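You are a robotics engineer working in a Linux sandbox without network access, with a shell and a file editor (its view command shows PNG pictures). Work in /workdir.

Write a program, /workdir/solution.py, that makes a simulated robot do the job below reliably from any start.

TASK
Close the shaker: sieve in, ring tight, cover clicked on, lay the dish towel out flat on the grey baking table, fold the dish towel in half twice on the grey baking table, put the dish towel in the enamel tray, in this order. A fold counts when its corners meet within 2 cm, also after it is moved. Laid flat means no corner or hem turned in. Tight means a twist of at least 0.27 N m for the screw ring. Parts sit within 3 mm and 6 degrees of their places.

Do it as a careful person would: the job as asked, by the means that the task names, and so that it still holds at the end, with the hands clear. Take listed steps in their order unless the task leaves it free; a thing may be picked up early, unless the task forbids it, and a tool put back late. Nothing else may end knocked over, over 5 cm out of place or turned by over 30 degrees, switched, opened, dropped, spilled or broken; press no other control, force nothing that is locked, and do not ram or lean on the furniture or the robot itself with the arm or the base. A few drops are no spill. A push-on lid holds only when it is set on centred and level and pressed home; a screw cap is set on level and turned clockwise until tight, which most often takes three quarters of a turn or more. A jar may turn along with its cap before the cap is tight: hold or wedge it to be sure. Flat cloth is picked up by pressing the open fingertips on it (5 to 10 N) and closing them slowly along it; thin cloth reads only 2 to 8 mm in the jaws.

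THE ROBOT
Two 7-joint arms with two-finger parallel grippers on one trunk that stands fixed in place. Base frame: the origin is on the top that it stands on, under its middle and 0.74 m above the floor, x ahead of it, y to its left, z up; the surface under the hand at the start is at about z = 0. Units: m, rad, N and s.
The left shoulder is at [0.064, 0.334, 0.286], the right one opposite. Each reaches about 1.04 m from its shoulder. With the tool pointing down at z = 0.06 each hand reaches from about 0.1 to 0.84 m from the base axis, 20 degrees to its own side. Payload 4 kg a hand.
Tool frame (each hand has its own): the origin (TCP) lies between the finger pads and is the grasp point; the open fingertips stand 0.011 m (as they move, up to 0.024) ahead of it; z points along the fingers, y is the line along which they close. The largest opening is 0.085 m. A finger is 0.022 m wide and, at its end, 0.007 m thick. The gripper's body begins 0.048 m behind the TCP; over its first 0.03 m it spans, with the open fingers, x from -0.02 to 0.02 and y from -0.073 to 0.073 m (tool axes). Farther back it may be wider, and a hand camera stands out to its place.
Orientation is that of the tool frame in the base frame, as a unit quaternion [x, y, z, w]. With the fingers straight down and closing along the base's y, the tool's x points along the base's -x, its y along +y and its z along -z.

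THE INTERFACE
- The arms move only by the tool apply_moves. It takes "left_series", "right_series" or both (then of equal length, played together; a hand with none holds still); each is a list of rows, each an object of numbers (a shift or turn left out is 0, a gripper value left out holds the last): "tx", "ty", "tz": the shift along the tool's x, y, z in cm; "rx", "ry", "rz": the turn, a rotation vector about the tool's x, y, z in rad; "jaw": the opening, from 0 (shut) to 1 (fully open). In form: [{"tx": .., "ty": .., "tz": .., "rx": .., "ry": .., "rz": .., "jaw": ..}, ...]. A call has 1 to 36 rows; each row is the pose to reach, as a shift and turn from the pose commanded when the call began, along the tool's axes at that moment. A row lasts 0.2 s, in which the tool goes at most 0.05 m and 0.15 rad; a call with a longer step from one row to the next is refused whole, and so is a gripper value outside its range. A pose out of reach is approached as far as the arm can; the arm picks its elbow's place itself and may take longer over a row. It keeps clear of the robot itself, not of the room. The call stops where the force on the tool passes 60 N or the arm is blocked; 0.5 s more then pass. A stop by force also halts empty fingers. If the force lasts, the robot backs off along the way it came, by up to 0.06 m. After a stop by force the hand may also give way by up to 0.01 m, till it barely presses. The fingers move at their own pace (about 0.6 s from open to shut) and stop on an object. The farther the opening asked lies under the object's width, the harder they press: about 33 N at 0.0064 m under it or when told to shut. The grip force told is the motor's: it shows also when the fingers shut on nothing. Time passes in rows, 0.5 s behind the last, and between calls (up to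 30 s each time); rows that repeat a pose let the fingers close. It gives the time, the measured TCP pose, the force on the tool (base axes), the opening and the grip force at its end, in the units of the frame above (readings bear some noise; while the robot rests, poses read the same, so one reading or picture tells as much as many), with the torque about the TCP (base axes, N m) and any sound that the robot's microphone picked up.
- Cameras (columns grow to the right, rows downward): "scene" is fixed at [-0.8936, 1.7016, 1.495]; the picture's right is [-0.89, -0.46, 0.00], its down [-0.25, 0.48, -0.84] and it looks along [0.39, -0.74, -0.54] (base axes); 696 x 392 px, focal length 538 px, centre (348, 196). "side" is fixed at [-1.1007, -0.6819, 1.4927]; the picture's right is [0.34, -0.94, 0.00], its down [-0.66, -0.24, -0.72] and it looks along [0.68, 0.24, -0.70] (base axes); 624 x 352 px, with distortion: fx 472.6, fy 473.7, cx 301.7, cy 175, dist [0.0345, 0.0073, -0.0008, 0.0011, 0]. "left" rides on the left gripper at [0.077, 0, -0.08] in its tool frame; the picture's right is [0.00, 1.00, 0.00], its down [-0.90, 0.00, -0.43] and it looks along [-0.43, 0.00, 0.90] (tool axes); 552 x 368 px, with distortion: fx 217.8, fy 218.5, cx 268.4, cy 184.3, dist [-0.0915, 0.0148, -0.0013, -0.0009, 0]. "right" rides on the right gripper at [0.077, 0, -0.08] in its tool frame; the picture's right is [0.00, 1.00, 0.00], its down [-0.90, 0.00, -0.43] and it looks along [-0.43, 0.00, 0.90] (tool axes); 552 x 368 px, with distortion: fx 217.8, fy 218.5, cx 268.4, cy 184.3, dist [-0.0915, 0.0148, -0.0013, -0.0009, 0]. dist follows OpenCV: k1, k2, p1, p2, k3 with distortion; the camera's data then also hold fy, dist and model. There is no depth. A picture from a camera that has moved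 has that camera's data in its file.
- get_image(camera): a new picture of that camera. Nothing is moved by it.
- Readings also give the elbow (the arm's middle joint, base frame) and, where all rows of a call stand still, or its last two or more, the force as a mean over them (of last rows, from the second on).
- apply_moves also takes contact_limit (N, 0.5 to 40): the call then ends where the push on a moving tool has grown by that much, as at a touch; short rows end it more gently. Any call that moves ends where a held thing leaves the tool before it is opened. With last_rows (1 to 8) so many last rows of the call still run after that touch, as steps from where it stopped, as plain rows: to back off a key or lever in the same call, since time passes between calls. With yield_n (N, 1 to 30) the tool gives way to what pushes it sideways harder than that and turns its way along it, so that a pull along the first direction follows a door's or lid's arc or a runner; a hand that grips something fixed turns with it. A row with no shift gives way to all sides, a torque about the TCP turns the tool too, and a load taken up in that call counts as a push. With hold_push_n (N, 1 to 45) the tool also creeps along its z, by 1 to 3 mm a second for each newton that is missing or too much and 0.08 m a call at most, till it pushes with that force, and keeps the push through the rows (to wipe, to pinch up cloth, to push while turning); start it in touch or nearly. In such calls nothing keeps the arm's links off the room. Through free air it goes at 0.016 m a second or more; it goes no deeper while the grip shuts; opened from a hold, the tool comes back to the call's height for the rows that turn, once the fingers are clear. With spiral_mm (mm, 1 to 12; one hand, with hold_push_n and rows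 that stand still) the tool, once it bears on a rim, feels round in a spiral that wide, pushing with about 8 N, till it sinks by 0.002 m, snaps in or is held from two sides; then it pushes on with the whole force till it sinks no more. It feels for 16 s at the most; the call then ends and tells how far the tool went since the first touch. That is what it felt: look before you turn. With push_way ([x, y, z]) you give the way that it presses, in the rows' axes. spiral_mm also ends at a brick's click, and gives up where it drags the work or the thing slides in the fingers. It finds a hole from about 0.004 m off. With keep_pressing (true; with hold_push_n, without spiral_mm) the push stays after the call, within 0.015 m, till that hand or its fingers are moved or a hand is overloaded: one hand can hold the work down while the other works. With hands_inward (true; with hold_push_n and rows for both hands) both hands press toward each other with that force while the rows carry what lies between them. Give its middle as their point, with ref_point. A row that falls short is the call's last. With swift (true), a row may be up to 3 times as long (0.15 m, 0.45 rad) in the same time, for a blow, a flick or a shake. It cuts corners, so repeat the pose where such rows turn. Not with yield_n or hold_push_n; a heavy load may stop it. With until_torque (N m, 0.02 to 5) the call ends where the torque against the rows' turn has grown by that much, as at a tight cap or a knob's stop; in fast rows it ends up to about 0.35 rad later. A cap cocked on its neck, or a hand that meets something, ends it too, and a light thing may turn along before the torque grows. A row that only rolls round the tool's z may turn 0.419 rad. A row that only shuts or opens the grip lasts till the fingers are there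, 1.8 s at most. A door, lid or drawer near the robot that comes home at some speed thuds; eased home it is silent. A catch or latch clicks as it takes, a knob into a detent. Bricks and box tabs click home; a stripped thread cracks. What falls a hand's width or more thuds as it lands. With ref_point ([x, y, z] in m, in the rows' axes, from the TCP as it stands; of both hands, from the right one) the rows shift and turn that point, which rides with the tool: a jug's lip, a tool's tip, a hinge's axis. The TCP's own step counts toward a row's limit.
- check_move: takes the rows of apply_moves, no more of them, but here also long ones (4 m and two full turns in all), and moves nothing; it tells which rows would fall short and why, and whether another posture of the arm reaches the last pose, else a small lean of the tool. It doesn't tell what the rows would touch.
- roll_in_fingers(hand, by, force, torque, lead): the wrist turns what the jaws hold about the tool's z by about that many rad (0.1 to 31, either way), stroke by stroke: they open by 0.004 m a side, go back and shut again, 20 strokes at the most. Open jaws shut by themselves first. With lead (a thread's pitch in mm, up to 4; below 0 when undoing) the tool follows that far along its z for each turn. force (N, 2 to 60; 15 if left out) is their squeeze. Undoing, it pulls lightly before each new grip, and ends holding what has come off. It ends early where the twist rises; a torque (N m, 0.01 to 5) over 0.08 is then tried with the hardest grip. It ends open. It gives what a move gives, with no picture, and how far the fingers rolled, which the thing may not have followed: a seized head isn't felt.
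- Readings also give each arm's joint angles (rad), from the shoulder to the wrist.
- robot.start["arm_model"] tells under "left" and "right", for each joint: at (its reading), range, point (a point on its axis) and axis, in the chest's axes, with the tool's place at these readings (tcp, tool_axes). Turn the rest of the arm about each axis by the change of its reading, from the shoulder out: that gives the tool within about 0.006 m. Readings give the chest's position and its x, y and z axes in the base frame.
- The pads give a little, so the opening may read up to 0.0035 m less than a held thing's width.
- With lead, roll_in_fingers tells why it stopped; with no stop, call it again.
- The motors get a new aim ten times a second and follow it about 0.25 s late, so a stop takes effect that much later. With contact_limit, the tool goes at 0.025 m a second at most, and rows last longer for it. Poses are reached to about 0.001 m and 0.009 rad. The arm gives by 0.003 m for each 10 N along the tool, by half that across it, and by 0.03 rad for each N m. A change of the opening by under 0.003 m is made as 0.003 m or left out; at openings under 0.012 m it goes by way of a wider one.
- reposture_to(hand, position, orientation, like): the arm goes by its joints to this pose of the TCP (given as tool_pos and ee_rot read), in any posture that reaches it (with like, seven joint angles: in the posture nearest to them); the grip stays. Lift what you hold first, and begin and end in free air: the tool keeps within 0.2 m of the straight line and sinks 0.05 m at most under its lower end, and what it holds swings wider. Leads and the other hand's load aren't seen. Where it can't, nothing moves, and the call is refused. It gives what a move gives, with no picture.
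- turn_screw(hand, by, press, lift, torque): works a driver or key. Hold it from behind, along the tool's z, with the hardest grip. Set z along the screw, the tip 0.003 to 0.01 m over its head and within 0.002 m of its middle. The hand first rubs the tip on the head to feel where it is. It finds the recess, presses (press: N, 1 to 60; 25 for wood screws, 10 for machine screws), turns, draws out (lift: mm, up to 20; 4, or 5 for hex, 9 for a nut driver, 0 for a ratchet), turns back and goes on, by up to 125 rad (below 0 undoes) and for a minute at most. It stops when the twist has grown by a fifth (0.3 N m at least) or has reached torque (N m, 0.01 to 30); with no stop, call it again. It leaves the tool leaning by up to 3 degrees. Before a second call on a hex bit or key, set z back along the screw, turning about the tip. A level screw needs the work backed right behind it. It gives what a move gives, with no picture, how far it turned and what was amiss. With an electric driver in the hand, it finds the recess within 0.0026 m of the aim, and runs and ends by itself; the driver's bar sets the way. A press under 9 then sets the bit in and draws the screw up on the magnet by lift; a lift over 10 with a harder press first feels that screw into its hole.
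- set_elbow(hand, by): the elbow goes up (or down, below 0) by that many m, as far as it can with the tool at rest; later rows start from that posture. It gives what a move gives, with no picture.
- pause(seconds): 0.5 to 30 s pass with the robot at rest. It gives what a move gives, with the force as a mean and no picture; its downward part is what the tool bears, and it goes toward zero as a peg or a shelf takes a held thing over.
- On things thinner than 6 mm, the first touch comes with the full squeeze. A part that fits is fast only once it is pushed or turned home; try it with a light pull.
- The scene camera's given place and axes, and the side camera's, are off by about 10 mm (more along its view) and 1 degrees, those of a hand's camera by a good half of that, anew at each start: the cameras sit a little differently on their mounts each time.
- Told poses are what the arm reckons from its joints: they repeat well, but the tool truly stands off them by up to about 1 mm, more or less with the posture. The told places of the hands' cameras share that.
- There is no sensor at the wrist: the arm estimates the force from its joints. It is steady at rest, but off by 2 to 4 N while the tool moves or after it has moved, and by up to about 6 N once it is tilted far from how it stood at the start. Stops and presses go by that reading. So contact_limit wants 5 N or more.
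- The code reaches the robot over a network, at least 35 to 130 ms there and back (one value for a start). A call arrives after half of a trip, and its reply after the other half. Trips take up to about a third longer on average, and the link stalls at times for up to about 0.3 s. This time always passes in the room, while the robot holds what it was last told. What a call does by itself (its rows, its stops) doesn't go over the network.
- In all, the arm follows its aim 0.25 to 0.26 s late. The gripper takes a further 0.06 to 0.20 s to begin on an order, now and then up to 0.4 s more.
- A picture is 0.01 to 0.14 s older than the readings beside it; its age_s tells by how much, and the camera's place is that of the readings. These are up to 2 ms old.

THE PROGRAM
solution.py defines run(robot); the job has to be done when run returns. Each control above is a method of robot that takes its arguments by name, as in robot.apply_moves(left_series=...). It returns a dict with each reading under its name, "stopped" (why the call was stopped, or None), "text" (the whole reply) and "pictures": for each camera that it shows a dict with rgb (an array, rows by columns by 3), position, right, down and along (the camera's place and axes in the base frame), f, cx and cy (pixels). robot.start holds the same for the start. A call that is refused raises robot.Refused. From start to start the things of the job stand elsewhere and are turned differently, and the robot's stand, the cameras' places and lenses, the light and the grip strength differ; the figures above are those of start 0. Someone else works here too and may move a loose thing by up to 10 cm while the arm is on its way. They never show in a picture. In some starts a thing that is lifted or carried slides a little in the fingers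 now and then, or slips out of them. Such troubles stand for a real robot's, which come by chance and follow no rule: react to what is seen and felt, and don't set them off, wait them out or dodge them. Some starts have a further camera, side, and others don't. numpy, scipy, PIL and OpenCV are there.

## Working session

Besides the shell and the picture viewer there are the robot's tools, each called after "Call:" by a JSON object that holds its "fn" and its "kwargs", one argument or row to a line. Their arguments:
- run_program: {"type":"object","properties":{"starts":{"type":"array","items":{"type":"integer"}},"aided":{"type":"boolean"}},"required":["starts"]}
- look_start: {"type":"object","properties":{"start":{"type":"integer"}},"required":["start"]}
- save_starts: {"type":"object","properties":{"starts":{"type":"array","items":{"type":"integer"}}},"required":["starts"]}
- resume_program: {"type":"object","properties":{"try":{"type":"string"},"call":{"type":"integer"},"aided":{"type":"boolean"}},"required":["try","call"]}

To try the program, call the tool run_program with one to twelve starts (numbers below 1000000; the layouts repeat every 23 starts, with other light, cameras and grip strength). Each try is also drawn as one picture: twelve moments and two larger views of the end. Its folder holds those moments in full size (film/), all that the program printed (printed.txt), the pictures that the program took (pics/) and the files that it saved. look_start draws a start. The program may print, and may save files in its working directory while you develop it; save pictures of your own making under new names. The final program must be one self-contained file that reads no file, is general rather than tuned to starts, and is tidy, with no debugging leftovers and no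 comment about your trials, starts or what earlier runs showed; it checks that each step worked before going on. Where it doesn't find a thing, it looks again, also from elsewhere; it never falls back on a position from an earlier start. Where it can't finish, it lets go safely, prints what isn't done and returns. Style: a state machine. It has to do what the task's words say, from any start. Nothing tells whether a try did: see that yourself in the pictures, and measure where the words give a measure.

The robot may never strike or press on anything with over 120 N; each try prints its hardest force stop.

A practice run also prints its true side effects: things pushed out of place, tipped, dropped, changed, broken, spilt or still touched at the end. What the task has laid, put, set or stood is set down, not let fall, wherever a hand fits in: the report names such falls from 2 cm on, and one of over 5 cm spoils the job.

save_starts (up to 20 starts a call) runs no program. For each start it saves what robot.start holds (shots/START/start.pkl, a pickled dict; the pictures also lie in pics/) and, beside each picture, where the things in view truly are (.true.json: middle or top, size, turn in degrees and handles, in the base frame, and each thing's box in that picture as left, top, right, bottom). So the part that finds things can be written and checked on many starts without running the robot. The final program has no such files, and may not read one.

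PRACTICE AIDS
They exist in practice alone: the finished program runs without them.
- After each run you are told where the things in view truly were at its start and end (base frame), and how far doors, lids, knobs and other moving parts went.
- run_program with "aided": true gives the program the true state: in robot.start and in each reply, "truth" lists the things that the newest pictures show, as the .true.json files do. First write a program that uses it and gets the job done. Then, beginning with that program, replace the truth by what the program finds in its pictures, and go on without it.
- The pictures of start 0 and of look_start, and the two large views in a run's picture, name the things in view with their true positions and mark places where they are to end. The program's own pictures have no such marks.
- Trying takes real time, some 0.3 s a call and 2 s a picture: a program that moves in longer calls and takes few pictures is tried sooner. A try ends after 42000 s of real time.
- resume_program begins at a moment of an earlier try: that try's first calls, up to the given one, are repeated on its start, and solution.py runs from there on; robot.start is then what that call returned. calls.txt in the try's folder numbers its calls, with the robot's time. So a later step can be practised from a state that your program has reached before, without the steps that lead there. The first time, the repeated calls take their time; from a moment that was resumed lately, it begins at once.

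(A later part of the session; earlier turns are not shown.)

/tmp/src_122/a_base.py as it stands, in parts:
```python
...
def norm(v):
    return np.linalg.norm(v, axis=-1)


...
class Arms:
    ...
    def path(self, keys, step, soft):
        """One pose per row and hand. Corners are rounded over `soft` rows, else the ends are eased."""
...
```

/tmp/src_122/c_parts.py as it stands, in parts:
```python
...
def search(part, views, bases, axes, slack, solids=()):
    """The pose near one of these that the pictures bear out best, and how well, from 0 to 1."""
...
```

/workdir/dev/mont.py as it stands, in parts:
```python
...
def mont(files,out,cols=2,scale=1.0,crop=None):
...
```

```bash
cd /workdir; python3 dev/stack.py runs/113_start2* runs/119_start2* runs/118_start4* 2>&1 | cut -c1-190
```

```text
113_start200 order 0123 flat z [5 4 6 1] half: lower short y 4 5 lower-upper x 0 1 [7.8, 10.0, 0.5, 3.5]
   landed   x [  0 -15  -4   0] y [-15  -4   0 -14] z [18 12  5  1] gap 21 (2D 19)
   quarter  x [  0 -15  -5   0] y [-16  -4   0 -15] z [18 12  5  1] gap 21 (2D 19)
       STAGGER 1 [548,
   tray     x [-16 -21  -7   0] y [-15  -1   0 -12] z [22 17 11  7] gap 26 (2D 24)
113_start201 order 3210 flat z [1 1 6 3] half: lower short y 9 1 lower-upper x -1 0 [-0.2, -5.9, -1.5, -2.6]
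   landed   x [ 0 -4 -9 -2] y [ -1   0  -9 -12] z [9 8 5 1] gap 14 (2D 12)
   quarter  x [ 0 -4 -9 -2] y [ -1   0  -9 -12] z [9 8 5 1] gap 14 (2D 12)
       STAGGER 1 [546,
   tray     x [-4 -7 -8  0] y [ -5   0  -6 -10] z [13 12 10  5] gap 14 (2D 12)
113_start202 order 3210 flat z [6 5 1 1] half: lower short y 4 8 lower-upper x -2 4 [2.3, -4.0, -2.2, -4.4]
   landed   x [ -6  -9 -12   0] y [ -3   0  -2 -11] z [10  5  1  2] gap 15 (2D 15)
   quarter  x [ -6  -9 -11   0] y [ -3   0  -2 -11] z [11  5  1  2] gap 14 (2D 14)
       STAGGER 13 [551,
   tray     x [-10 -12 -11   0] y [-5  0 -1 -8] z [16 11  5  7] gap 15 (2D 15)
113_start204 order 0123 flat z [5 2 4 1] half: lower short y -1 1 lower-upper x 4 2 [2.3, 6.3, 3.5, 6.3]
       FAILED second fold the right fingers did not get the right l
   half     x [ -17    0 -315 -318] y [-32 -32   0   0] z [7 1 1 3] gap 320 (2D 320)
   half     x [ -17    0 -315 -318] y [-32 -32   0   0] z [7 1 1 3] gap 320 (2D 320)
       FAILED inspect half the corners do not meet
113_start205 order 3210 flat z [1 1 1 1] half: lower short y 2 10 lower-upper x 2 1 [-3.0, -7.5, 1.0, -6.5]
   landed   x [-6  0 -5 -1] y [ -6   0  -1 -20] z [9 8 3 1] gap 21 (2D 20)
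   quarter  x [-7  0 -5 -1] y [ -5   0  -1 -20] z [9 8 3 1] gap 21 (2D 20)
       STAGGER 1 [549,
   tray     x [-18  -5  -6   0] y [ -9   0  -1 -19] z [15 17  7  5] gap 23 (2D 20)
113_start206 order 0123 flat z [1 3 3 1] half: lower short y 1 -3 lower-upper x 2 0 [1.3, 4.7, 4.0, 4.9]
   landed   x [ -3   0 -15 -15] y [ 0 -2  0 -8] z [12 12  2  1] gap 19 (2D 16)
   quarter  x [ -3   0 -15 -15] y [ 0 -2  0 -9] z [11 11  2  1] gap 19 (2D 16)
       STAGGER 2 [543,
   tray     x [-14  -5  -2   0] y [-3 -2  0 -9] z [13 18  7  7] gap 16 (2D 15)
113_start207 order 0123 flat z [11  9  9  1] half: lower short y 16 11 lower-upper x -10 0 [0.5, 3.0, 2.0, 4.8]
   landed   x [-8 -7 -5  0] y [-11   0  -1 -11] z [18  6  5  4] gap 17 (2D 13)
   quarter  x [-7 -7 -5  0] y [-12   0  -1 -12] z [18  6  5  4] gap 17 (2D 14)
   quarter  x [-7 -7 -5  0] y [-12   0  -1 -12] z [18  6  5  4] gap 17 (2D 14)
       FAILED inspect quarter the corners do not meet
113_start209 order 3210 flat z [5 2 9 1] half: lower short y 3 7 lower-upper x -7 -6 [0.5, -3.8, -2.0, -9.7]
   landed   x [ -4  -6 -62   0] y [  0  -2 -13 -10] z [12  3  4  1] gap 62 (2D 62)
   quarter  x [ -4  -6 -61   0] y [  0  -2 -14 -11] z [11  3  4  1] gap 61 (2D 61)
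   quarter  x [ -4  -6 -61   0] y [  0  -2 -14 -11] z [11  3  4  1] gap 61 (2D 61)
       FAILED inspect quarter the corners do not meet
113_start209 order 2301 flat z [4 1 1 7] half: lower short y 2 8 lower-upper x 2 -2 [-0.2, -2.4, 0.0, -5.3]
   landed   x [  0  -2 -21 -32] y [ -5   0  -2 -32] z [7 3 1 1] gap 44 (2D 44)
   quarter  x [  0  -3 -21 -32] y [ -4   0  -2 -32] z [6 3 1 1] gap 44 (2D 44)
       STAGGER 1 [542,
   tray     x [-10   0 -13  -8] y [ -8   0   0 -15] z [14 10  6  5] gap 17 (2D 17)
119_start200 order 3210 flat z [ 4 16  1 16] half: lower short y 7 3 lower-upper x 4 -4 [2.3, -4.0, -0.2, -4.4]
   landed   x [ 0 -4 -8  0] y [ -5   0  -1 -13] z [12  2  1  1] gap 15 (2D 15)
   pressed  x [-1 -5 -9  0] y [ -7   0   0 -13] z [14  2  1  1] gap 16 (2D 16)
   taut     x [ -2  -6 -10   0] y [ -4   0   0 -12] z [10  3  1  1] gap 16 (2D 16)
   quarter  x [-1 -5 -9  0] y [ -4   0   0 -12] z [11  2  1  1] gap 15 (2D 15)
       STAGGER left 5
   tray     x [-17 -18 -17   0] y [ -6   0   0 -13] z [15  7  5  5] gap 22 (2D 22)
       STAGGER right 26
       FAILED inspect tray the corners lie 26 mm apart
119_start201 order 3210 flat z [5 1 8 1] half: lower short y -4 23 lower-upper x -8 8 [-0.7, -6.6, -4.5, -8.1]
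   landed   x [  -9 -142 -217    0] y [-111    0 -159 -109] z [7 6 1 1] gap 223 (2D 223)
   pressed  x [  -9 -143 -218    0] y [-113    0 -160 -111] z [10  7  1  1] gap 224 (2D 224)
   taut     x [ -10 -146 -219    0] y [-130    0 -159 -129] z [11  8  1  1] gap 221 (2D 221)
   quarter  x [ -11 -148 -222    0] y [-125    0 -159 -125] z [10  8  1  1] gap 224 (2D 224)
   quarter  x [ -11 -148 -222    0] y [-125    0 -159 -125] z [10  8  1  1] gap 224 (2D 224)
       FAILED inspect quarter the corners do not meet
119_start201 order 0123 flat z [8 4 8 3] half: lower short y 2 0 lower-upper x 1 -8 [1.3, 3.1, 1.5, 3.7]
   landed   x [-10 -12   0 -13] y [ -4   0  -5 -45] z [12  3  4  1] gap 45 (2D 45)
   pressed  x [ -9 -11   0 -14] y [ -5   0  -6 -45] z [11  2  2  0] gap 45 (2D 45)
   taut     x [ -9 -10   0 -16] y [ -4   0  -6 -46] z [6 1 1 0] gap 46 (2D 46)
   quarter  x [ -9 -10   0 -15] y [ -4   0  -6 -45] z [10  3  5  1] gap 45 (2D 45)
       STAGGER left 12
   tray     x [-33 -27 -12   0] y [ -7   0  -8 -16] z [36 41 36  5] gap 48 (2D 34)
       STAGGER right 40
       FAILED inspect tray the corners lie 40 mm apart
119_start202 order 3210 flat z [ 7  1  2 14] half: lower short y -1 2 lower-upper x 0 -7 [3.8, -3.6, -4.2, -6.6]
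   landed   x [ -8  -1 -26   0] y [-24 -26   0 -39] z [15  5  1  1] gap 47 (2D 47)
   pressed  x [ -7  -1 -25   0] y [-25 -26   0 -39] z [11  7  1  1] gap 46 (2D 46)
   taut     x [ -6   0 -21   0] y [-27 -27   0 -37] z [17  3  1  1] gap 43 (2D 43)
   quarter  x [ -7  -1 -24   0] y [-25 -28   0 -38] z [18  7  1  1] gap 45 (2D 45)
       STAGGER left 36
       FAILED inspect quarter the corners lie 36 mm apart
119_start202 order 0123 flat z [2 4 5 1] half: lower short y 10 7 lower-upper x 4 2 [0.3, 6.4, 1.8, 5.5]
   landed   x [  0 -16 -18 -15] y [-6  0 -1 -8] z [6 3 1 1] gap 19 (2D 18)
   pressed  x [  0 -16 -20 -17] y [-7  0 -1 -9] z [8 3 2 1] gap 21 (2D 20)
   taut     x [  0 -19 -20 -16] y [-8  0 -1 -8] z [14  3  2  1] gap 25 (2D 22)
   quarter  x [  0 -16 -18 -15] y [-4  0 -1 -7] z [9 3 2 1] gap 19 (2D 18)
       STAGGER left 18
       FAILED inspect quarter the corners lie 18 mm apart
119_start203 order 0123 flat z [3 4 1 1] half: lower short y 15 3 lower-upper x -19 -3 [4.3, 7.1, 1.3, 6.0]
       FAILED second fold the right fingers did not get the right l
   half     x [   0  -16 -305 -303] y [-28 -12   0  -2] z [2 1 1 2] gap 306 (2D 306)
   half     x [   0  -16 -305 -303] y [-28 -12   0  -2] z [2 1 1 2] gap 306 (2D 306)
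       FAILED inspect half the corners do not meet
119_start204 order 3210 flat z [1 1 1 1] half: lower short y 1 9 lower-upper x -1 1 [-0.7, -5.8, 0.5, -6.6]
       FAILED second fold the right fingers did not get the right l
   half     x [   0    0 -291 -291] y [-34 -35   0  -8] z [3 2 9 9] gap 293 (2D 293)
   half     x [   0    0 -291 -291] y [-34 -35   0  -8] z [3 2 9 9] gap 293 (2D 293)
       FAILED inspect half the corners do not meet
119_start205 order 3210 flat z [4 1 1 1] half: lower short y -2 5 lower-upper x -4 -5 [-1.0, -7.9, -0.7, -6.0]
       FAILED second fold the right fingers did not get the right l
   half     x [   0   -1 -319 -313] y [-46 -51   0  -6] z [6 1 3 2] gap 322 (2D 322)
   half     x [   0   -1 -319 -313] y [-46 -51   0  -6] z [6 1 3 2] gap 322 (2D 322)
       FAILED inspect half the corners do not meet
119_start205 order 1032 flat z [7 1 3 1] half: lower short y 0 0 lower-upper x -4 -4 [-0.5, -1.0, -0.5, 0.7]
   landed   x [-3 -2 -2  0] y [ -5   0  -1 -13] z [13  9  6  2] gap 15 (2D 13)
   pressed  x [-3 -2 -2  0] y [ -7   0   0 -13] z [16  8  6  2] gap 16 (2D 13)
   taut     x [-6 -3 -1  0] y [ -2  -2   0 -13] z [17 13  3  1] gap 20 (2D 13)
   quarter  x [-4 -1 -1  0] y [ -3   0   0 -12] z [14  9  6  2] gap 16 (2D 12)
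       STAGGER left 5
   tray     x [-6 -7 -6  0] y [-7 -1  0 -9] z [17 15 12  7] gap 13 (2D 11)
       STAGGER right 18
119_start206 order 3210 flat z [1 1 5 8] half: lower short y -1 7 lower-upper x 0 -8 [-0.2, -6.6, -3.2, -8.5]
   landed   x [-12 -13 -37   0] y [-30 -15   0 -30] z [10 14  1  1] gap 48 (2D 48)
   pressed  x [-11 -12 -39   0] y [-49 -32   0 -48] z [7 5 1 1] gap 62 (2D 62)
   taut     x [-10 -11 -36   0] y [-50 -34   0 -50] z [8 9 1 1] gap 62 (2D 62)
   quarter  x [-10 -12 -38   0] y [-49 -32   0 -49] z [6 4 1 1] gap 62 (2D 62)
   quarter  x [-10 -12 -38   0] y [-49 -32   0 -49] z [6 4 1 1] gap 62 (2D 62)
       FAILED inspect quarter the corners do not meet
119_start207 order 3210 flat z [5 7 1 2] half: lower short y -1 20 lower-upper x -3 -3 [-3.0, -7.2, 0.3, -5.9]
   landed   x [ -3   0 -25  -3] y [ -3   0 -12 -13] z [11  7  1  2] gap 28 (2D 28)
   pressed  x [ -1   0 -25  -2] y [ -4   0 -10 -12] z [14 14  1  1] gap 30 (2D 27)
   taut     x [ -1   0 -25  -3] y [ -3   0 -12 -12] z [7 5 1 1] gap 28 (2D 28)
   quarter  x [ -2   0 -26  -3] y [ -2   0 -10 -12] z [9 5 1 1] gap 28 (2D 28)
       STAGGER left 1
   tray     x [-19 -19 -17   0] y [ -7  -4   0 -13] z [13 12  5  5] gap 22 (2D 21)
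       STAGGER right 26
       FAILED inspect tray the corners lie 26 mm apart
119_start208 order 0123 flat z [3 1 1 1] half: lower short y -2 4 lower-upper x 3 1 [1.8, 2.0, 0.8, 3.8]
   landed   x [-4 -4 -1  0] y [ -8   0  -3 -13] z [9 5 4 3] gap 14 (2D 14)
   pressed  x [-5 -5 -2  0] y [-10   0  -3 -15] z [13  6  5  1] gap 16 (2D 15)
   taut     x [-1 -3 -1  0] y [ -6   0  -2 -13] z [8 4 1 1] gap 14 (2D 14)
   quarter  x [-3 -4  0  0] y [ -7   0  -2 -14] z [9 5 5 3] gap 15 (2D 15)
       STAGGER left 5
   tray     x [-23 -13  -5   0] y [-15   0  -3 -16] z [15 14  7  8] gap 24 (2D 23)
       STAGGER right 19
       FAILED inspect tray the corners lie 19 mm apart
119_start208 order 3210 flat z [8 7 6 1] half: lower short y -2 3 lower-upper x -3 -8 [-0.5, -8.4, -1.7, -5.0]
   landed   x [ -2   0 -21  -1] y [-26 -33   0 -30] z [14  3  4  1] gap 39 (2D 39)
   pressed  x [ -2   0 -21   0] y [-26 -33   0 -30] z [13  2  2  1] gap 39 (2D 39)
   taut     x [  0  -1 -18   0] y [-27 -34   0 -30] z [8 2 2 1] gap 38 (2D 38)
   quarter  x [  0   0 -18   0] y [-28 -33   0 -30] z [14  3  4  1] gap 37 (2D 37)
   quarter  x [  0   0 -18   0] y [-28 -33   0 -30] z [14  3  4  1] gap 37 (2D 37)
       FAILED inspect quarter the corners do not meet
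119_start209 order 3210 flat z [ 9 14  2  3] half: lower short y -2 6 lower-upper x -3 -8 [1.0, -4.5, -3.0, -4.0]
       FAILED second fold the right fingers did not get the right l
   half     x [   0    0 -315 -304] y [-42 -46   0  -8] z [16  1  1  4] gap 319 (2D 318)
   half     x [   0    0 -315 -304] y [-42 -46   0  -8] z [16  1  1  4] gap 319 (2D 318)
       FAILED inspect half the corners do not meet
119_start210 order 3210 flat z [ 9  1 11  6] half: lower short y -3 6 lower-upper x -3 -6 [2.0, -4.4, -4.0, -5.8]
       FAILED second fold the right fingers did not get the right l
   half     x [   0   -2 -302 -297] y [-41 -46   0  -7] z [14  7  5  9] gap 305 (2D 305)
   half     x [   0   -2 -302 -297] y [-41 -46   0  -7] z [14  7  5  9] gap 305 (2D 305)
       FAILED inspect half the corners do not meet
119_start211 order 3210 flat z [4 1 1 3] half: lower short y -3 21 lower-upper x -6 0 [0.8, -5.7, -1.5, -8.4]
   landed   x [-13   0 -51 -10] y [-10 -22   0 -18] z [8 5 1 1] gap 56 (2D 56)
   pressed  x [-12   0 -51 -11] y [-11 -23   0 -19] z [7 7 1 1] gap 56 (2D 56)
   taut     x [ -7   0 -48 -10] y [-13 -25   0 -20] z [4 2 1 1] gap 54 (2D 54)
   quarter  x [-10   0 -49 -10] y [-13 -25   0 -19] z [7 5 1 1] gap 55 (2D 55)
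   quarter  x [-10   0 -49 -10] y [-13 -25   0 -19] z [7 5 1 1] gap 55 (2D 55)
       FAILED inspect quarter the corners do not meet
119_start211 order 2301 flat z [4 1 1 1] half: lower short y 0 -1 lower-upper x 13 7 [1.8, -0.2, 2.0, 3.6]
   landed   x [ -1 -17   0  -1] y [-37   0 -29 -30] z [10  2  3  1] gap 41 (2D 40)
   pressed  x [ -5 -17   0  -1] y [-40   0 -29 -30] z [18  1  3  1] gap 45 (2D 42)
   taut     x [ -1 -14   0  -1] y [-39   0 -30 -30] z [6 2 2 1] gap 41 (2D 41)
   quarter  x [ -1 -15   0   0] y [-38   0 -30 -32] z [10  2  3  1] gap 41 (2D 40)
   quarter  x [ -1 -15   0   0] y [-38   0 -30 -32] z [10  2  3  1] gap 41 (2D 40)
       FAILED inspect quarter the corners do not meet
```

```bash
cd /workdir; cat > dev/gather.py <<'E'
"per second fold: how much of each layer the pinch drew in"
import sys,re,numpy as np
def cs(l): return np.array([[int(v) for v in p.split()] for p in re.findall(r'\(([-\d ]+)\)',l)])
for d in sys.argv[1:]:
    L=open(d+'/log.txt').read().split('\n'); order=None; on=False; w=''
    for i,l in enumerate(L):
        if l.startswith('GAPS') and '(' in l: c=cs(l); tag=l.split()[1]
        if l.startswith('STATE first fold'): order=[np.argmax(c@w_) for w_ in((1,-1,0),(1,1,0),(-1,1,0),(-1,-1,0))]
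        m=re.search(r' r \[[^\]]*\] F(\[[^\]]*\]) w([\d.]+)',l)
        if m: w='F%s w%s'%m.groups()
        if l.startswith('CENTRED'):
            if order is None: order=[3,2,1,0]
            h=c[order]; on=True; print(d[5:],''.join(map(str,order)),'short y',h[1,1]-h[0,1],h[2,1]-h[3,1],'lower-upper x',h[1,0]-h[0,0],h[2,0]-h[3,0])
        if on and l.startswith('GAPS') and '(' in l:
            q=c[order]
            if tag in('shut','closed'): print('   %-7s in'%tag,((q-h)[:,0]*[-1,-1,1,1]).tolist(),'dy',(q-h)[:,1].tolist(),w)
            if tag=='apex': print('   apex    z ',(q[:,2].min()-q[:,2]).tolist(),w)
            if tag=='landed':
                u=np.array([0.995,0.1,0]) if int(d[5:8])<120 else np.array([-0.995,0.1,0]); v=np.array([-0.1,.995,0]) if int(d[5:8])<120 else np.array([-0.1,-.995,0])
                x,y=q@u,q@v; print('   landed  y ',np.round(y-y.max()).astype(int).tolist(),'x',np.round(x-x.max()).astype(int).tolist(),w); on=False
        if l.startswith('FAILED'): on=False
E
python3 dev/gather.py runs/113_start2* runs/114* runs/117* runs/12[012]_* runs/119_start2*
```

```text
113_start200 0123 short y 4 5 lower-upper x 0 1
   shut    in [21, 19, 18, 21] dy [-1, -2, 1, 3] F[0.1, 2.3, 10.9] w0.0127
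   closed  in [22, 23, 16, 19] dy [1, 1, -1, 1] F[0.1, -0.1, -0.5] w0.0031
   apex    z  [-18, -1, 0, -6] F[-0.1, -1.9, -0.8] w0.0031
   landed  y  [-15, -4, 0, -14] x [0, -15, -4, 0] F[0.5, 2.4, 1.8] w0.0036
113_start201 3210 short y 9 1 lower-upper x -1 0
   shut    in [17, 18, 24, 26] dy [6, 1, -2, -2] F[-1.0, 2.4, 10.5] w0.0048
   closed  in [17, 18, 19, 21] dy [4, -1, 5, 5] F[-0.9, 1.8, 0.0] w0.0030
   apex    z  [-4, 0, -9, -5] F[0.2, 1.0, 1.4] w0.0022
   landed  y  [-1, 0, -9, -12] x [0, -4, -9, -2] F[0.4, 3.9, 1.8] w0.0030
113_start202 3210 short y 4 8 lower-upper x -2 4
   shut    in [19, 17, 21, 21] dy [2, 1, 0, 0] F[1.1, 1.4, 8.4] w0.0115
   closed  in [18, 17, 17, 17] dy [4, 2, 3, 4] F[0.6, 0.0, -3.0] w0.0040
   apex    z  [-6, 0, -2, 0] F[1.0, -0.4, -0.6] w0.0040
   landed  y  [-3, 0, -2, -11] x [-6, -9, -12, 0] F[0.3, 1.6, -0.7] w0.0040
113_start204 0123 short y -1 1 lower-upper x 4 2
   shut    in [23, 10, 22, 22] dy [1, 4, 0, 2] F[-2.0, 3.3, 11.4] w0.0048
   closed  in [22, 9, 19, 18] dy [8, 11, -1, 0] F[1.9, 1.3, 0.5] w0.0026
113_start205 3210 short y 2 10 lower-upper x 2 1
   shut    in [17, 17, 20, 22] dy [-1, -1, -6, 0] F[-1.8, 2.5, 9.8] w0.0125
   closed  in [17, 16, 19, 21] dy [1, 0, -6, 1] F[-0.2, 0.3, -1.1] w0.0036
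   apex    z  [-7, 0, -3, -10] F[-0.6, -0.5, -0.5] w0.0036
   landed  y  [-6, 0, -1, -20] x [-6, 0, -5, -1] F[-2.1, 2.2, 1.9] w0.0036
113_start206 0123 short y 1 -3 lower-upper x 2 0
   shut    in [19, 19, 19, 19] dy [0, 0, 2, 4] F[1.0, 0.8, 9.0] w0.0035
   closed  in [22, 22, 15, 15] dy [-1, -1, 11, 13] F[-1.3, 2.3, -0.9] w0.0035
   apex    z  [-6, -5, 0, -6] F[-1.0, 0.5, -0.5] w0.0035
   landed  y  [0, -2, 0, -8] x [-3, 0, -15, -15] F[0.6, 0.9, 0.1] w0.0032
113_start207 0123 short y 16 11 lower-upper x -10 0
   shut    in [17, 17, 22, 21] dy [1, 0, -1, 3] F[-2.5, -0.7, 10.2] w0.0129
   closed  in [19, 19, 18, 18] dy [1, 0, -1, 3] F[-0.8, -2.1, -1.6] w0.0040
   apex    z  [-14, -11, 0, -6] F[-1.1, -3.2, 0.9] w0.0040
   landed  y  [-11, 0, -1, -11] x [-8, -7, -5, 0] F[-0.3, 0.1, -0.9] w0.0040
113_start209 3210 short y 3 7 lower-upper x -7 -6
   shut    in [27, 29, 13, 17] dy [-3, -9, 3, 1] F[-0.1, -0.8, 9.3] w0.0080
   closed  in [30, 32, 11, 15] dy [-7, -12, 4, 1] F[-0.8, -0.1, 1.0] w0.0080
   apex    z  [-29, -30, 0, -27] F[-0.3, -0.3, 0.8] w0.0028
   landed  y  [0, -2, -13, -10] x [-4, -6, -62, 0] F[-0.1, 0.5, 1.8] w0.0028
113_start209 2301 short y 2 8 lower-upper x 2 -2
   shut    in [16, 17, 21, 21] dy [0, 0, 8, 14] F[-1.5, -0.3, 10.7] w0.0056
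   closed  in [16, 16, 21, 21] dy [0, 0, 9, 15] F[-0.5, 0.0, 0.4] w0.0056
   apex    z  [-7, -1, 0, -11] F[-1.4, -1.9, 0.0] w0.0052
   landed  y  [-5, 0, -2, -32] x [0, -2, -21, -32] F[-1.0, -0.1, 2.9] w0.0044
114_start205 3210 short y 2 10 lower-upper x 2 1
   shut    in [17, 17, 22, 23] dy [1, 1, -7, -3] F[-0.8, 1.7, 10.2] w0.0036
   closed  in [18, 18, 18, 21] dy [0, -1, -6, 0] F[-0.9, 0.3, -1.0] w0.0036
   apex    z  [-7, 0, -5, -6] F[-1.9, -1.1, 1.1] w0.0033
   landed  y  [-5, 0, -3, -9] x [0, 0, -10, -1] F[-2.3, 1.4, 1.8] w0.0036
117_start205 3210 short y 2 10 lower-upper x 2 1
   shut    in [17, 17, 24, 25] dy [2, 1, -4, -3] F[0.4, 1.3, 9.8] w0.0036
   closed  in [18, 17, 19, 21] dy [1, 0, -4, 2] F[-0.4, 0.7, -0.5] w0.0036
   apex    z  [-6, 0, -5, -5] F[-1.3, 1.2, 1.4] w0.0033
   landed  y  [-4, 0, -3, -9] x [-1, 0, -13, -4] F[-3.9, 2.4, 0.5] w0.0036
120_start205 3210 short y 2 10 lower-upper x 2 1
   shut    in [18, 15, 20, 22] dy [1, -2, -8, -2] F[0.1, 2.1, 11.3] w0.0129
   closed  in [22, 16, 23, 29] dy [-2, -4, -13, -7] F[-0.7, 0.3, 1.4] w0.0043
   apex    z  [-15, 0, -3, -15] F[1.7, 1.9, -0.2] w0.0040
   landed  y  [-16, 0, -1, -26] x [-1, 0, -6, 0] F[1.3, -0.5, 3.2] w0.0040
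121_start205 3210 short y 2 10 lower-upper x 2 1
   shut    in [17, 16, 21, 23] dy [0, -1, -10, -4] F[0.1, 1.8, 9.4] w0.0129
   closed  in [15, 15, 21, 23] dy [2, 1, -10, -4] F[-1.5, 0.5, -1.3] w0.0036
   apex    z  [-7, 0, -2, -12] F[0.6, 2.7, -0.1] w0.0033
   landed  y  [-6, 0, -1, -21] x [-4, 0, -3, -2] F[1.5, -1.8, 5.1] w0.0036
122_start205 3210 short y 2 10 lower-upper x 2 1
   shut    in [17, 16, 21, 23] dy [1, -1, -7, -2] F[-1.1, 1.3, 11.3] w0.0129
   closed  in [15, 15, 21, 23] dy [3, 1, -8, -2] F[-1.6, 0.8, 0.1] w0.0036
   apex    z  [-19, 0, 0, -2] F[1.9, 1.9, 0.1] w0.0036
   landed  y  [-16, 0, -3, -21] x [-4, -7, -3, 0] F[0.0, -2.8, 6.0] w0.0036
119_start200 3210 short y 7 3 lower-upper x 4 -4
   shut    in [17, 18, 26, 37] dy [6, 3, 2, -5] F[0.5, 1.5, 9.4] w0.0041
   closed  in [17, 18, 27, 39] dy [6, 3, 2, -8] F[0.6, 1.3, -0.7] w0.0041
   apex    z  [-7, 0, -6, -6] F[-1.6, -0.6, -0.2] w0.0041
   landed  y  [-5, 0, -1, -13] x [0, -4, -8, 0] F[0.2, 1.0, 1.0] w0.0036
119_start201 3210 short y -4 23 lower-upper x -8 8
   shut    in [21, 18, 20, 21] dy [-1, -4, 0, 1] F[1.1, 0.8, 9.7] w0.0030
   closed  in [22, 19, 18, 19] dy [-2, -5, 5, 6] F[-0.3, 0.6, 0.5] w0.0030
   apex    z  [-32, -4, 0, -30] F[0.9, 0.4, 0.8] w0.0030
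   landed  y  [-111, 0, -159, -109] x [-9, -142, -217, 0] F[1.2, 2.7, 1.8] w0.0030
119_start201 0123 short y 2 0 lower-upper x 1 -8
   shut    in [19, 18, 27, 26] dy [-1, -3, -5, -3] F[1.3, 1.9, 10.1] w0.0037
   closed  in [19, 18, 26, 25] dy [5, 2, -5, -4] F[0.4, 1.2, 2.9] w0.0037
   apex    z  [-11, -3, 0, -20] F[-0.7, 0.7, -0.6] w0.0037
   landed  y  [-4, 0, -5, -45] x [-10, -12, 0, -13] F[-1.0, 5.0, 3.0] w0.0033
119_start202 3210 short y -1 2 lower-upper x 0 -7
   shut    in [33, 35, 25, 32] dy [-5, -9, -3, -8] F[1.2, 1.8, 9.5] w0.0036
   closed  in [37, 39, 20, 33] dy [-9, -14, -3, -10] F[-0.5, 0.2, -3.2] w0.0032
   apex    z  [-29, -26, 0, -33] F[0.9, -1.2, -1.3] w0.0032
   landed  y  [-24, -26, 0, -39] x [-8, -1, -26, 0] F[-0.9, 1.7, -1.0] w0.0032
119_start202 0123 short y 10 7 lower-upper x 4 2
   shut    in [20, 19, 21, 20] dy [-3, -3, 3, 8] F[0.0, -0.6, 11.4] w0.0036
   closed  in [19, 17, 20, 18] dy [3, 1, 6, 10] F[0.1, 1.0, -0.9] w0.0036
   apex    z  [-8, -4, 0, -3] F[2.0, -1.7, -1.7] w0.0036
   landed  y  [-6, 0, -1, -8] x [0, -16, -18, -15] F[0.3, 0.7, -0.1] w0.0036
119_start203 0123 short y 15 3 lower-upper x -19 -3
   shut    in [21, 18, 24, 23] dy [0, 0, -1, 0] F[-3.3, 0.8, 10.0] w0.0047
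   closed  in [21, 18, 23, 22] dy [7, 6, -3, -1] F[-2.0, 1.1, -1.5] w0.0025
119_start204 3210 short y 1 9 lower-upper x -1 1
   shut    in [23, 21, 24, 25] dy [0, -2, 0, 0] F[0.6, 1.6, 10.8] w0.0038
   closed  in [23, 22, 23, 25] dy [0, -2, 0, 1] F[0.3, 1.5, -0.6] w0.0026
119_start205 3210 short y -2 5 lower-upper x -4 -5
   shut    in [19, 17, 22, 23] dy [3, 0, -4, -3] F[-0.6, 0.5, 11.1] w0.0043
   closed  in [18, 16, 14, 16] dy [3, 0, 5, 5] F[0.1, -0.9, -1.5] w0.0023
119_start205 1032 short y 0 0 lower-upper x -4 -4
   shut    in [20, 18, 18, 18] dy [3, 2, 3, 3] F[0.0, 2.0, 9.0] w0.0040
   closed  in [22, 20, 15, 15] dy [2, 1, 3, 2] F[-0.2, -0.8, -1.3] w0.0040
   apex    z  [-7, 0, -1, -4] F[-1.1, 0.0, -1.0] w0.0040
   landed  y  [-5, 0, -1, -13] x [-3, -2, -2, 0] F[-2.3, 3.6, 1.6] w0.0040
119_start206 3210 short y -1 7 lower-upper x 0 -8
   shut    in [23, 25, 14, 27] dy [-1, -7, 5, 0] F[-1.4, 1.2, 10.8] w0.0040
   closed  in [28, 30, 9, 21] dy [-7, -13, 7, 0] F[-1.8, 1.7, -1.0] w0.0035
   apex    z  [-33, -27, 0, -30] F[0.2, -0.2, -1.1] w0.0035
   landed  y  [-30, -15, 0, -30] x [-12, -13, -37, 0] F[0.4, 0.8, -0.6] w0.0025
119_start207 3210 short y -1 20 lower-upper x -3 -3
   shut    in [19, 18, 29, 30] dy [1, 1, -3, -2] F[-1.4, 0.2, 9.7] w0.0053
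   closed  in [19, 18, 27, 27] dy [0, 0, 3, 3] F[-0.6, -1.6, -2.1] w0.0033
   apex    z  [-9, -2, -4, 0] F[-2.9, -1.8, 0.1] w0.0033
   landed  y  [-3, 0, -12, -13] x [-3, 0, -25, -3] F[-4.0, 1.1, 1.1] w0.0026
119_start208 0123 short y -2 4 lower-upper x 3 1
   shut    in [22, 21, 16, 16] dy [0, -1, 4, 5] F[-0.2, -0.1, 10.0] w0.0048
   closed  in [22, 21, 14, 14] dy [4, 4, 3, 3] F[-0.9, -1.0, 2.6] w0.0048
   apex    z  [-11, 0, -2, -5] F[-1.5, -1.1, 1.6] w0.0044
   landed  y  [-8, 0, -3, -13] x [-4, -4, -1, 0] F[-1.5, 1.8, 0.7] w0.0044
119_start208 3210 short y -2 3 lower-upper x -3 -8
   shut    in [29, 34, 21, 22] dy [-6, -10, -3, -3] F[-1.5, -0.8, 10.6] w0.0032
   closed  in [34, 38, 11, 15] dy [-9, -13, 3, 3] F[-1.3, -0.2, 2.8] w0.0032
   apex    z  [-31, -35, 0, -25] F[-0.9, 0.9, 0.9] w0.0032
   landed  y  [-26, -33, 0, -30] x [-2, 0, -21, -1] F[-3.5, 1.7, 1.2] w0.0032
119_start209 3210 short y -2 6 lower-upper x -3 -8
   shut    in [22, 19, 17, 21] dy [-3, -5, 1, 1] F[-1.0, -0.3, 11.1] w0.0024
   closed  in [22, 19, 15, 19] dy [-3, -5, 3, 3] F[-0.2, -1.1, 0.1] w0.0024
119_start210 3210 short y -3 6 lower-upper x -3 -6
   shut    in [25, 24, 23, 23] dy [-2, -3, 3, 3] F[0.6, 1.9, 9.9] w0.0053
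   closed  in [25, 24, 16, 17] dy [-2, -3, 11, 10] F[0.8, -1.5, -3.1] w0.0024
119_start211 3210 short y -3 21 lower-upper x -6 0
   shut    in [41, 44, 21, 31] dy [-4, -8, -8, -5] F[-1.1, 1.0, 10.9] w0.0049
   closed  in [39, 41, 21, 34] dy [-8, -12, -5, -3] F[-0.1, 0.0, -1.6] w0.0043
   apex    z  [-22, -31, 0, -25] F[-1.2, 0.9, -1.3] w0.0043
   landed  y  [-10, -22, 0, -18] x [-13, 0, -51, -10] F[-0.1, 0.0, 0.8] w0.0043
119_start211 2301 short y 0 -1 lower-upper x 13 7
   shut    in [26, 18, 21, 25] dy [-6, -3, -2, -2] F[1.1, 1.1, 10.0] w0.0049
   closed  in [32, 18, 33, 34] dy [-9, -2, -12, -10] F[-0.7, 0.6, -0.7] w0.0041
   apex    z  [-36, 0, -30, -25] F[-0.2, -0.1, -1.2] w0.0041
   landed  y  [-37, 0, -29, -30] x [-1, -17, 0, -1] F[0.0, 0.5, 0.9] w0.0041
```

```bash
cd /workdir; cat > dev/sumrule.py <<'E'
import sys,re,numpy as np
def cs(l): return np.array([[int(v) for v in p.split()] for p in re.findall(r'\(([-\d ]+)\)',l)])
for d in sys.argv[1:]:
    L=open(d+'/log.txt').read().split('\n'); order=None; state=''; done=False; pics=[]
    for i,l in enumerate(L):
        if l.startswith('GAPS') and '(' in l: c=cs(l); tag=l.split()[1]
        if ' pic ' in l: pics.append(l.split()[-1])
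        if l.startswith('STATE'): state=l[6:l.index(' call')]; done=False
        if l.startswith('STATE first fold'): order=[np.argmax(c@w_) for w_ in((1,-1,0),(1,1,0),(-1,1,0),(-1,-1,0))]
        if state=='inspect quarter' and l.startswith('RECT') and not done:
            done=True
            if order is None: order=[3,2,1,0]
            r=np.array(eval(l[5:l.index(' sides')]),float); q=c[order][:,:2]
            k=np.argmin(np.linalg.norm(r-q.mean(0),axis=1)); s=r[[k-1,(k+1)%4]]-r[k]; n=np.linalg.norm(s,axis=1); s=s[np.argsort(n)]; n=np.sort(n)
            along=s[1]/n[1]; across=np.array([-along[1],along[0]]); across*=np.sign(across@s[0])
            far=r[k]+s[0]; W=(far-q)@across
            print(d[5:],pics[-2:],'Wmax %.0f'%(s[0]@across),'W',np.round(W).astype(int),'T+B %.0f  Ti+Bi %.0f'%(W[0]+W[3],W[1]+W[2]),'x',np.round((r[k]-q)@along).astype(int),l[l.index('sides'):])
E
python3 dev/sumrule.py runs/11[0-9]_start2* runs/12[012]_*
```

```text
111_start202 ['p353l', 'p354r'] Wmax 179 W [161 182 159 156] T+B 317  Ti+Bi 341 x [-15 -26 -10  -3] sides [245, 179, 253, 172] bulge 7 skew 10 blunt [5, 0, 22, 6]
111_start205 ['p258l', 'p259r'] Wmax 171 W [168 171 168 159] T+B 327  Ti+Bi 339 x [-6 -7 -5  1] sides [237, 172, 246, 168] bulge 5 skew 4 blunt [8, 2, 8, 2]
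111_start206 ['p247l', 'p248r'] Wmax 174 W [170 183 180 136] T+B 307  Ti+Bi 363 x [  6   0  -4 -33] sides [235, 174, 244, 159] bulge 9 skew -1 blunt [3, 0, 4, 20]
111_start209 ['p377l', 'p378r'] Wmax 186 W [166 186 167 151] T+B 316  Ti+Bi 353 x [-11 -19  -5  -2] sides [238, 187, 259, 173] bulge 6 skew 10 blunt [4, 4, 17, 8]
111_start210 ['p264l', 'p265r'] Wmax 175 W [167 177 173 167] T+B 334  Ti+Bi 350 x [ -6  -8 -18  -9] sides [237, 176, 254, 164] bulge 8 skew 3 blunt [4, 1, 8, 10]
111_start211 ['p259l', 'p260r'] Wmax 196 W [165 196 168 139] T+B 305  Ti+Bi 364 x [ -4 -22  -2 -19] sides [241, 198, 251, 168] bulge 8 skew 8 blunt [9, 9, 21, 4]
113_start200 ['p271l', 'p272r'] Wmax 172 W [158 170 174 159] T+B 317  Ti+Bi 344 x [ -5 -19  -9  -5] sides [236, 172, 251, 165] bulge 7 skew 9 blunt [4, 1, 8, 8]
113_start201 ['p311l', 'p312r'] Wmax 168 W [168 169 161 157] T+B 325  Ti+Bi 330 x [ 6  2 -3  4] sides [244, 168, 237, 167] bulge 6 skew -6 blunt [4, 10, 0, 4]
113_start202 ['p237l', 'p238r'] Wmax 172 W [165 168 167 157] T+B 322  Ti+Bi 335 x [ -6  -8 -11   0] sides [244, 171, 244, 173] bulge 7 skew 6 blunt [3, 10, 9, 2]
113_start205 ['p212l', 'p213r'] Wmax 175 W [167 173 171 153] T+B 320  Ti+Bi 344 x [-8 -1 -6 -3] sides [238, 175, 249, 173] bulge 3 skew 0 blunt [2, 8, 5, 5]
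113_start206 ['p259l', 'p260r'] Wmax 167 W [170 168 171 162] T+B 332  Ti+Bi 339 x [ -5  -2 -17 -17] sides [235, 167, 255, 157] bulge 5 skew -10 blunt [1, 2, 9, 9]
113_start209 ['p168l', 'p169r'] Wmax 153 W [161 160 146 150] T+B 311  Ti+Bi 306 x [ -5  -7 -62  -1] sides [240, 154, 255, 167] bulge 30 skew 5 blunt [6, 1, 5, 5]
113_start209 ['p337l', 'p338r'] Wmax 173 W [166 171 169 139] T+B 305  Ti+Bi 339 x [ -4  -6 -25 -36] sides [243, 173, 258, 171] bulge 6 skew -5 blunt [7, 1, 9, 13]
114_start205 ['p035l', 'p036r'] Wmax 169 W [168 170 168 162] T+B 329  Ti+Bi 337 x [ 4  4 -6  4] sides [243, 169, 241, 171] bulge 7 skew -4 blunt [4, 8, 1, 24]
117_start205 ['p035l', 'p036r'] Wmax 171 W [169 172 170 163] T+B 331  Ti+Bi 341 x [ 4  4 -9  0] sides [243, 171, 241, 170] bulge 7 skew -3 blunt [2, 9, 1, 17]
119_start200 ['p311l', 'p312r'] Wmax 167 W [167 170 171 159] T+B 326  Ti+Bi 341 x [ 3 -1 -5  4] sides [248, 168, 240, 167] bulge 4 skew -10 blunt [9, 9, 1, 38]
119_start201 ['p427l', 'p428r'] Wmax 165 W [162 166 160 121] T+B 284  Ti+Bi 326 x [ -9 -11  -1 -16] sides [233, 167, 248, 171] bulge 7 skew 16 blunt [6, 0, 6, 4]
119_start202 ['p217l', 'p218r'] Wmax 181 W [159 155 185 146] T+B 305  Ti+Bi 340 x [-12  -6 -28  -6] sides [237, 183, 255, 170] bulge 10 skew 17 blunt [7, 2, 26, 5]
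119_start202 ['p383l', 'p384r'] Wmax 167 W [168 171 171 164] T+B 332  Ti+Bi 342 x [ -3 -19 -21 -18] sides [243, 168, 251, 165] bulge 9 skew 1 blunt [9, 3, 10, 22]
119_start205 ['p375l', 'p376r'] Wmax 172 W [167 170 170 157] T+B 324  Ti+Bi 339 x [-3  0  0  1] sides [238, 171, 245, 164] bulge 4 skew -8 blunt [4, 2, 7, 7]
119_start206 ['p308l', 'p309r'] Wmax 213 W [163 181 217 161] T+B 324  Ti+Bi 398 x [  1   2 -17  11] sides [244, 215, 240, 162] bulge 14 skew 7 blunt [9, 9, 19, 3]
119_start207 ['p186l', 'p187r'] Wmax 172 W [166 168 158 156] T+B 322  Ti+Bi 326 x [  1   3 -23   0] sides [240, 173, 241, 168] bulge 8 skew -2 blunt [4, 10, 3, 21]
119_start208 ['p185l', 'p186r'] Wmax 169 W [166 173 170 158] T+B 324  Ti+Bi 343 x [2 1 5 5] sides [239, 169, 234, 165] bulge 7 skew 6 blunt [6, 3, 0, 1]
119_start208 ['p363l', 'p364r'] Wmax 192 W [164 159 192 162] T+B 326  Ti+Bi 351 x [  4   3 -13   4] sides [245, 191, 234, 166] bulge 6 skew 5 blunt [2, 9, 16, 3]
119_start211 ['p160l', 'p161r'] Wmax 176 W [165 153 178 159] T+B 325  Ti+Bi 332 x [-13  -3 -52 -14] sides [239, 177, 261, 165] bulge 20 skew 4 blunt [1, 9, 17, 3]
119_start211 ['p413l', 'p414r'] Wmax 199 W [159 197 167 165] T+B 323  Ti+Bi 364 x [ -2 -14   0  -1] sides [244, 200, 241, 173] bulge 5 skew 7 blunt [5, 1, 15, 4]
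120_start205 ['p026l', 'p027r'] Wmax 182 W [160 177 176 151] T+B 311  Ti+Bi 353 x [-2 -1 -7 -2] sides [245, 175, 235, 183] bulge 6 skew 2 blunt [5, 11, 3, 7]
121_start205 ['p027l', 'p028r'] Wmax 175 W [163 170 168 149] T+B 313  Ti+Bi 339 x [-6 -1 -4 -4] sides [245, 176, 236, 175] bulge 8 skew 5 blunt [5, 11, 3, 5]
122_start205 ['p027l', 'p028r'] Wmax 177 W [157 173 170 151] T+B 308  Ti+Bi 344 x [ 0 -3  1  3] sides [245, 174, 240, 178] bulge 6 skew 5 blunt [6, 9, 5, 6]
```

```bash
cd /workdir; ls runs/121_start205 runs/117_start205 | grep png | tr '\n' ' '; cat dev/mont.py | head -20; grep -n "apply\|GAPS" runs/121_start205/log.txt | sed -n 8,30p | cut -c1-220
```

```text
film.png p002l.png p003map.png p003r.png p006l.png p007r.png p011lshut.png p012rshut.png p015lclosed.png p016rclosed.png p018rapex.png p020rlanded.png p026lpressed.png p028ltaut.png p033r.png p035l.png p036map.png p036r.png p038l.png p043rshut.png p045rtowed.png p049map.png p049r.png p051r.png p057rshut.png p064rshut.png p070lhang.png p072l.png p082l.png p083map.png p083r.png film.png p002l.png p003map.png p003r.png p006l.png p007r.png p011lshut.png p012rshut.png p016lclosed.png p017rclosed.png p019rapex.png p021rlanded.png p025r.png p027l.png p028map.png p028r.png p031l.png p073rshut.png p075rhalf.png p077rtowed.png p081map.png p081r.png import sys,cv2,numpy as np,os
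def mont(files,out,cols=2,scale=1.0,crop=None):
    ims=[]
    for f in files:
        im=cv2.imread(f) if isinstance(f,str) else f
        if crop: im=im[crop[1]:crop[3],crop[0]:crop[2]]
        im=cv2.resize(im,None,fx=scale,fy=scale,interpolation=cv2.INTER_CUBIC if scale>1 else cv2.INTER_AREA)
        if isinstance(f,str): cv2.putText(im,os.path.basename(os.path.dirname(f))[-12:]+'/'+os.path.basename(f)[:-4],(4,14),0,0.45,(0,255,255),1)
        ims.append(im)
    H=max(i.shape[0] for i in ims);W=max(i.shape[1] for i in ims)
    rows=(len(ims)+cols-1)//cols
    o=np.zeros((H*rows,W*cols,3),np.uint8)
    for k,i in enumerate(ims):
        o[(k//cols)*H:(k//cols)*H+i.shape[0],(k%cols)*W:(k%cols)*W+i.shape[1]]=i
    cv2.imwrite(out,o)
if __name__=='__main__':
    mont([f for f in sys.argv[4:] if '*' not in f],sys.argv[1],int(sys.argv[2]),float(sys.argv[3]))
19:GAPS shut (308 -100 13) (307 -96 12) (607 -101 3) (604 -102 4) 01:4 32:3 03:296 12:300 02:299 13:297 0.46
20:13 apply t=317.8(5) l [0.453, 0.1251, 0.0278] F[-1.7, -2.8, 0.2] w0.0119 g0 r [0.4556, -0.0792, 0.0283] F[0.3, 1.4, -0.2] w0.0125 g0
21:14 apply t=318.7(4) l [0.4557, 0.123, 0.0339] F[-2.3, -0.2, 1.1] w0.0026 g38 r [0.4572, -0.0771, 0.0343] F[-2.1, 0.4, -0.9] w0.0036 g38
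23:15 apply t=320.5(6) l [0.4546, 0.1229, 0.0352] F[-1.9, -0.8, 0.9] w0.0026 g38 r [0.4572, -0.0774, 0.0368] F[-1.5, 0.5, -1.3] w0.0036 g38
24:GAPS closed (308 -100 13) (307 -96 12) (608 -99 3) (606 -100 4) 01:4 32:2 03:298 12:301 02:300 13:299 0.46
25:18 apply t=325.6(23) l [0.5115, -0.1964, 0.2042] F[0.2, 1.2, -0.6] w0.0026 g39 r [0.3128, -0.1807, 0.205] F[0.6, 2.7, -0.1] w0.0033 g38
26:GAPS apex (294 -182 30) (298 -181 20) (288 -197 18) (292 -201 25) 01:10 32:9 03:19 12:18 02:20 13:21 0.07
27:20 apply t=328.9(14) l [0.5418, 0.1026, 0.0264] F[-0.6, -4.3, 2.2] w0.0023 g39 r [0.3404, 0.1123, 0.0301] F[1.5, -1.8, 5.1] w0.0036 g38
28:GAPS landed (306 -43 1) (305 -63 4) (302 -64 9) (307 -58 10) 01:20 32:7 03:17 12:5 02:22 13:8 0.26
29:22 apply t=329.9(3) l [0.5421, 0.1024, 0.0326] F[-2.0, -3.2, 1.8] w0.0248 g0 r [0.3408, 0.1124, 0.0341] F[0.8, 1.3, 0.1] w0.0257 g0
30:23 apply t=331.4(3) l [0.5452, 0.132, 0.0946] F[-0.8, -2.0, 2.3] w0.0244 g0 r [0.3442, 0.1412, 0.0949] F[-0.5, 1.3, 0.6] w0.0257 g0
32:24 apply t=336.2(3) l [0.4899, 0.1798, 0.2798] F[-1.6, -1.2, 1.5] w0.0851 g0 r [0.2, -0.6301, 0.3102] F[-0.1, 1.9, 0.2] w0.0851 g0
36:26 apply t=340.4(2) l [0.4899, 0.18, 0.2796] F[-0.9, -1.6, 1.9] w0.0851 g0 r [0.4905, -0.1788, 0.2778] F[-1.7, -0.7, -1.1] w0.0851 g0
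39:GAPS survey (306 -43 1) (305 -62 3) (302 -64 9) (307 -57 9) 01:19 32:8 03:16 12:7 02:22 13:8 0.26
41:29 apply t=344.6(2) l [0.4249, 0.0812, 0.2805] F[-0.5, -1.3, 2.0] w0.0851 g0
42:30 apply t=348.6(2) l [0.3581, -0.0192, 0.0638] F[1.1, -1.5, 1.3] w0.0851 g0
44:32 apply t=352.6(2) l [0.4254, 0.0814, 0.2798] F[-1.5, -2.2, 1.8] w0.0851 g0
45:33 apply t=356.6(2) l [0.4904, 0.1802, 0.2789] F[-0.5, -1.8, 1.4] w0.0851 g0
48:34 apply t=358.9(1) l [0.4696, 0.4509, 0.2498] F[-1.0, -3.0, 2.5] w0.0851 g0
49:35 apply t=362.3(2) r [0.3628, 0.008, 0.0646] F[0.0, 0.8, 0.4] w0.0000 g30
50:36 apply t=363.2(1) r [0.344, -0.0097, 0.0305] F[0.9, 1.9, 0.7] w0.0000 g30
51:37 apply t=364.6(4) r [0.3443, -0.0093, 0.0279] F[-1.0, -1.0, 5.9] w0.0000 g31
52:38 apply t=365.3(2) r [0.343, -0.0103, 0.0602] F[-0.8, 1.8, -0.5] w0.0000 g31
```

```bash
cd /workdir; python3 - <<'E'
import sys; sys.path.insert(0,'dev')
from mont import mont
a='runs/121_start205/';b='runs/117_start205/'
mont([a+'p012rshut.png',a+'p017rclosed.png',a+'p019rapex.png',a+'p021rlanded.png',b+'p012rshut.png',b+'p016rclosed.png',b+'p018rapex.png',b+'p020rlanded.png',a+'p031l.png',a+'p028r.png',b+'p038l.png',b+'p036r.png'],'/tmp/m.png',4,1.3,(130,60,420,368))
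E
```

```text
(no output)
```

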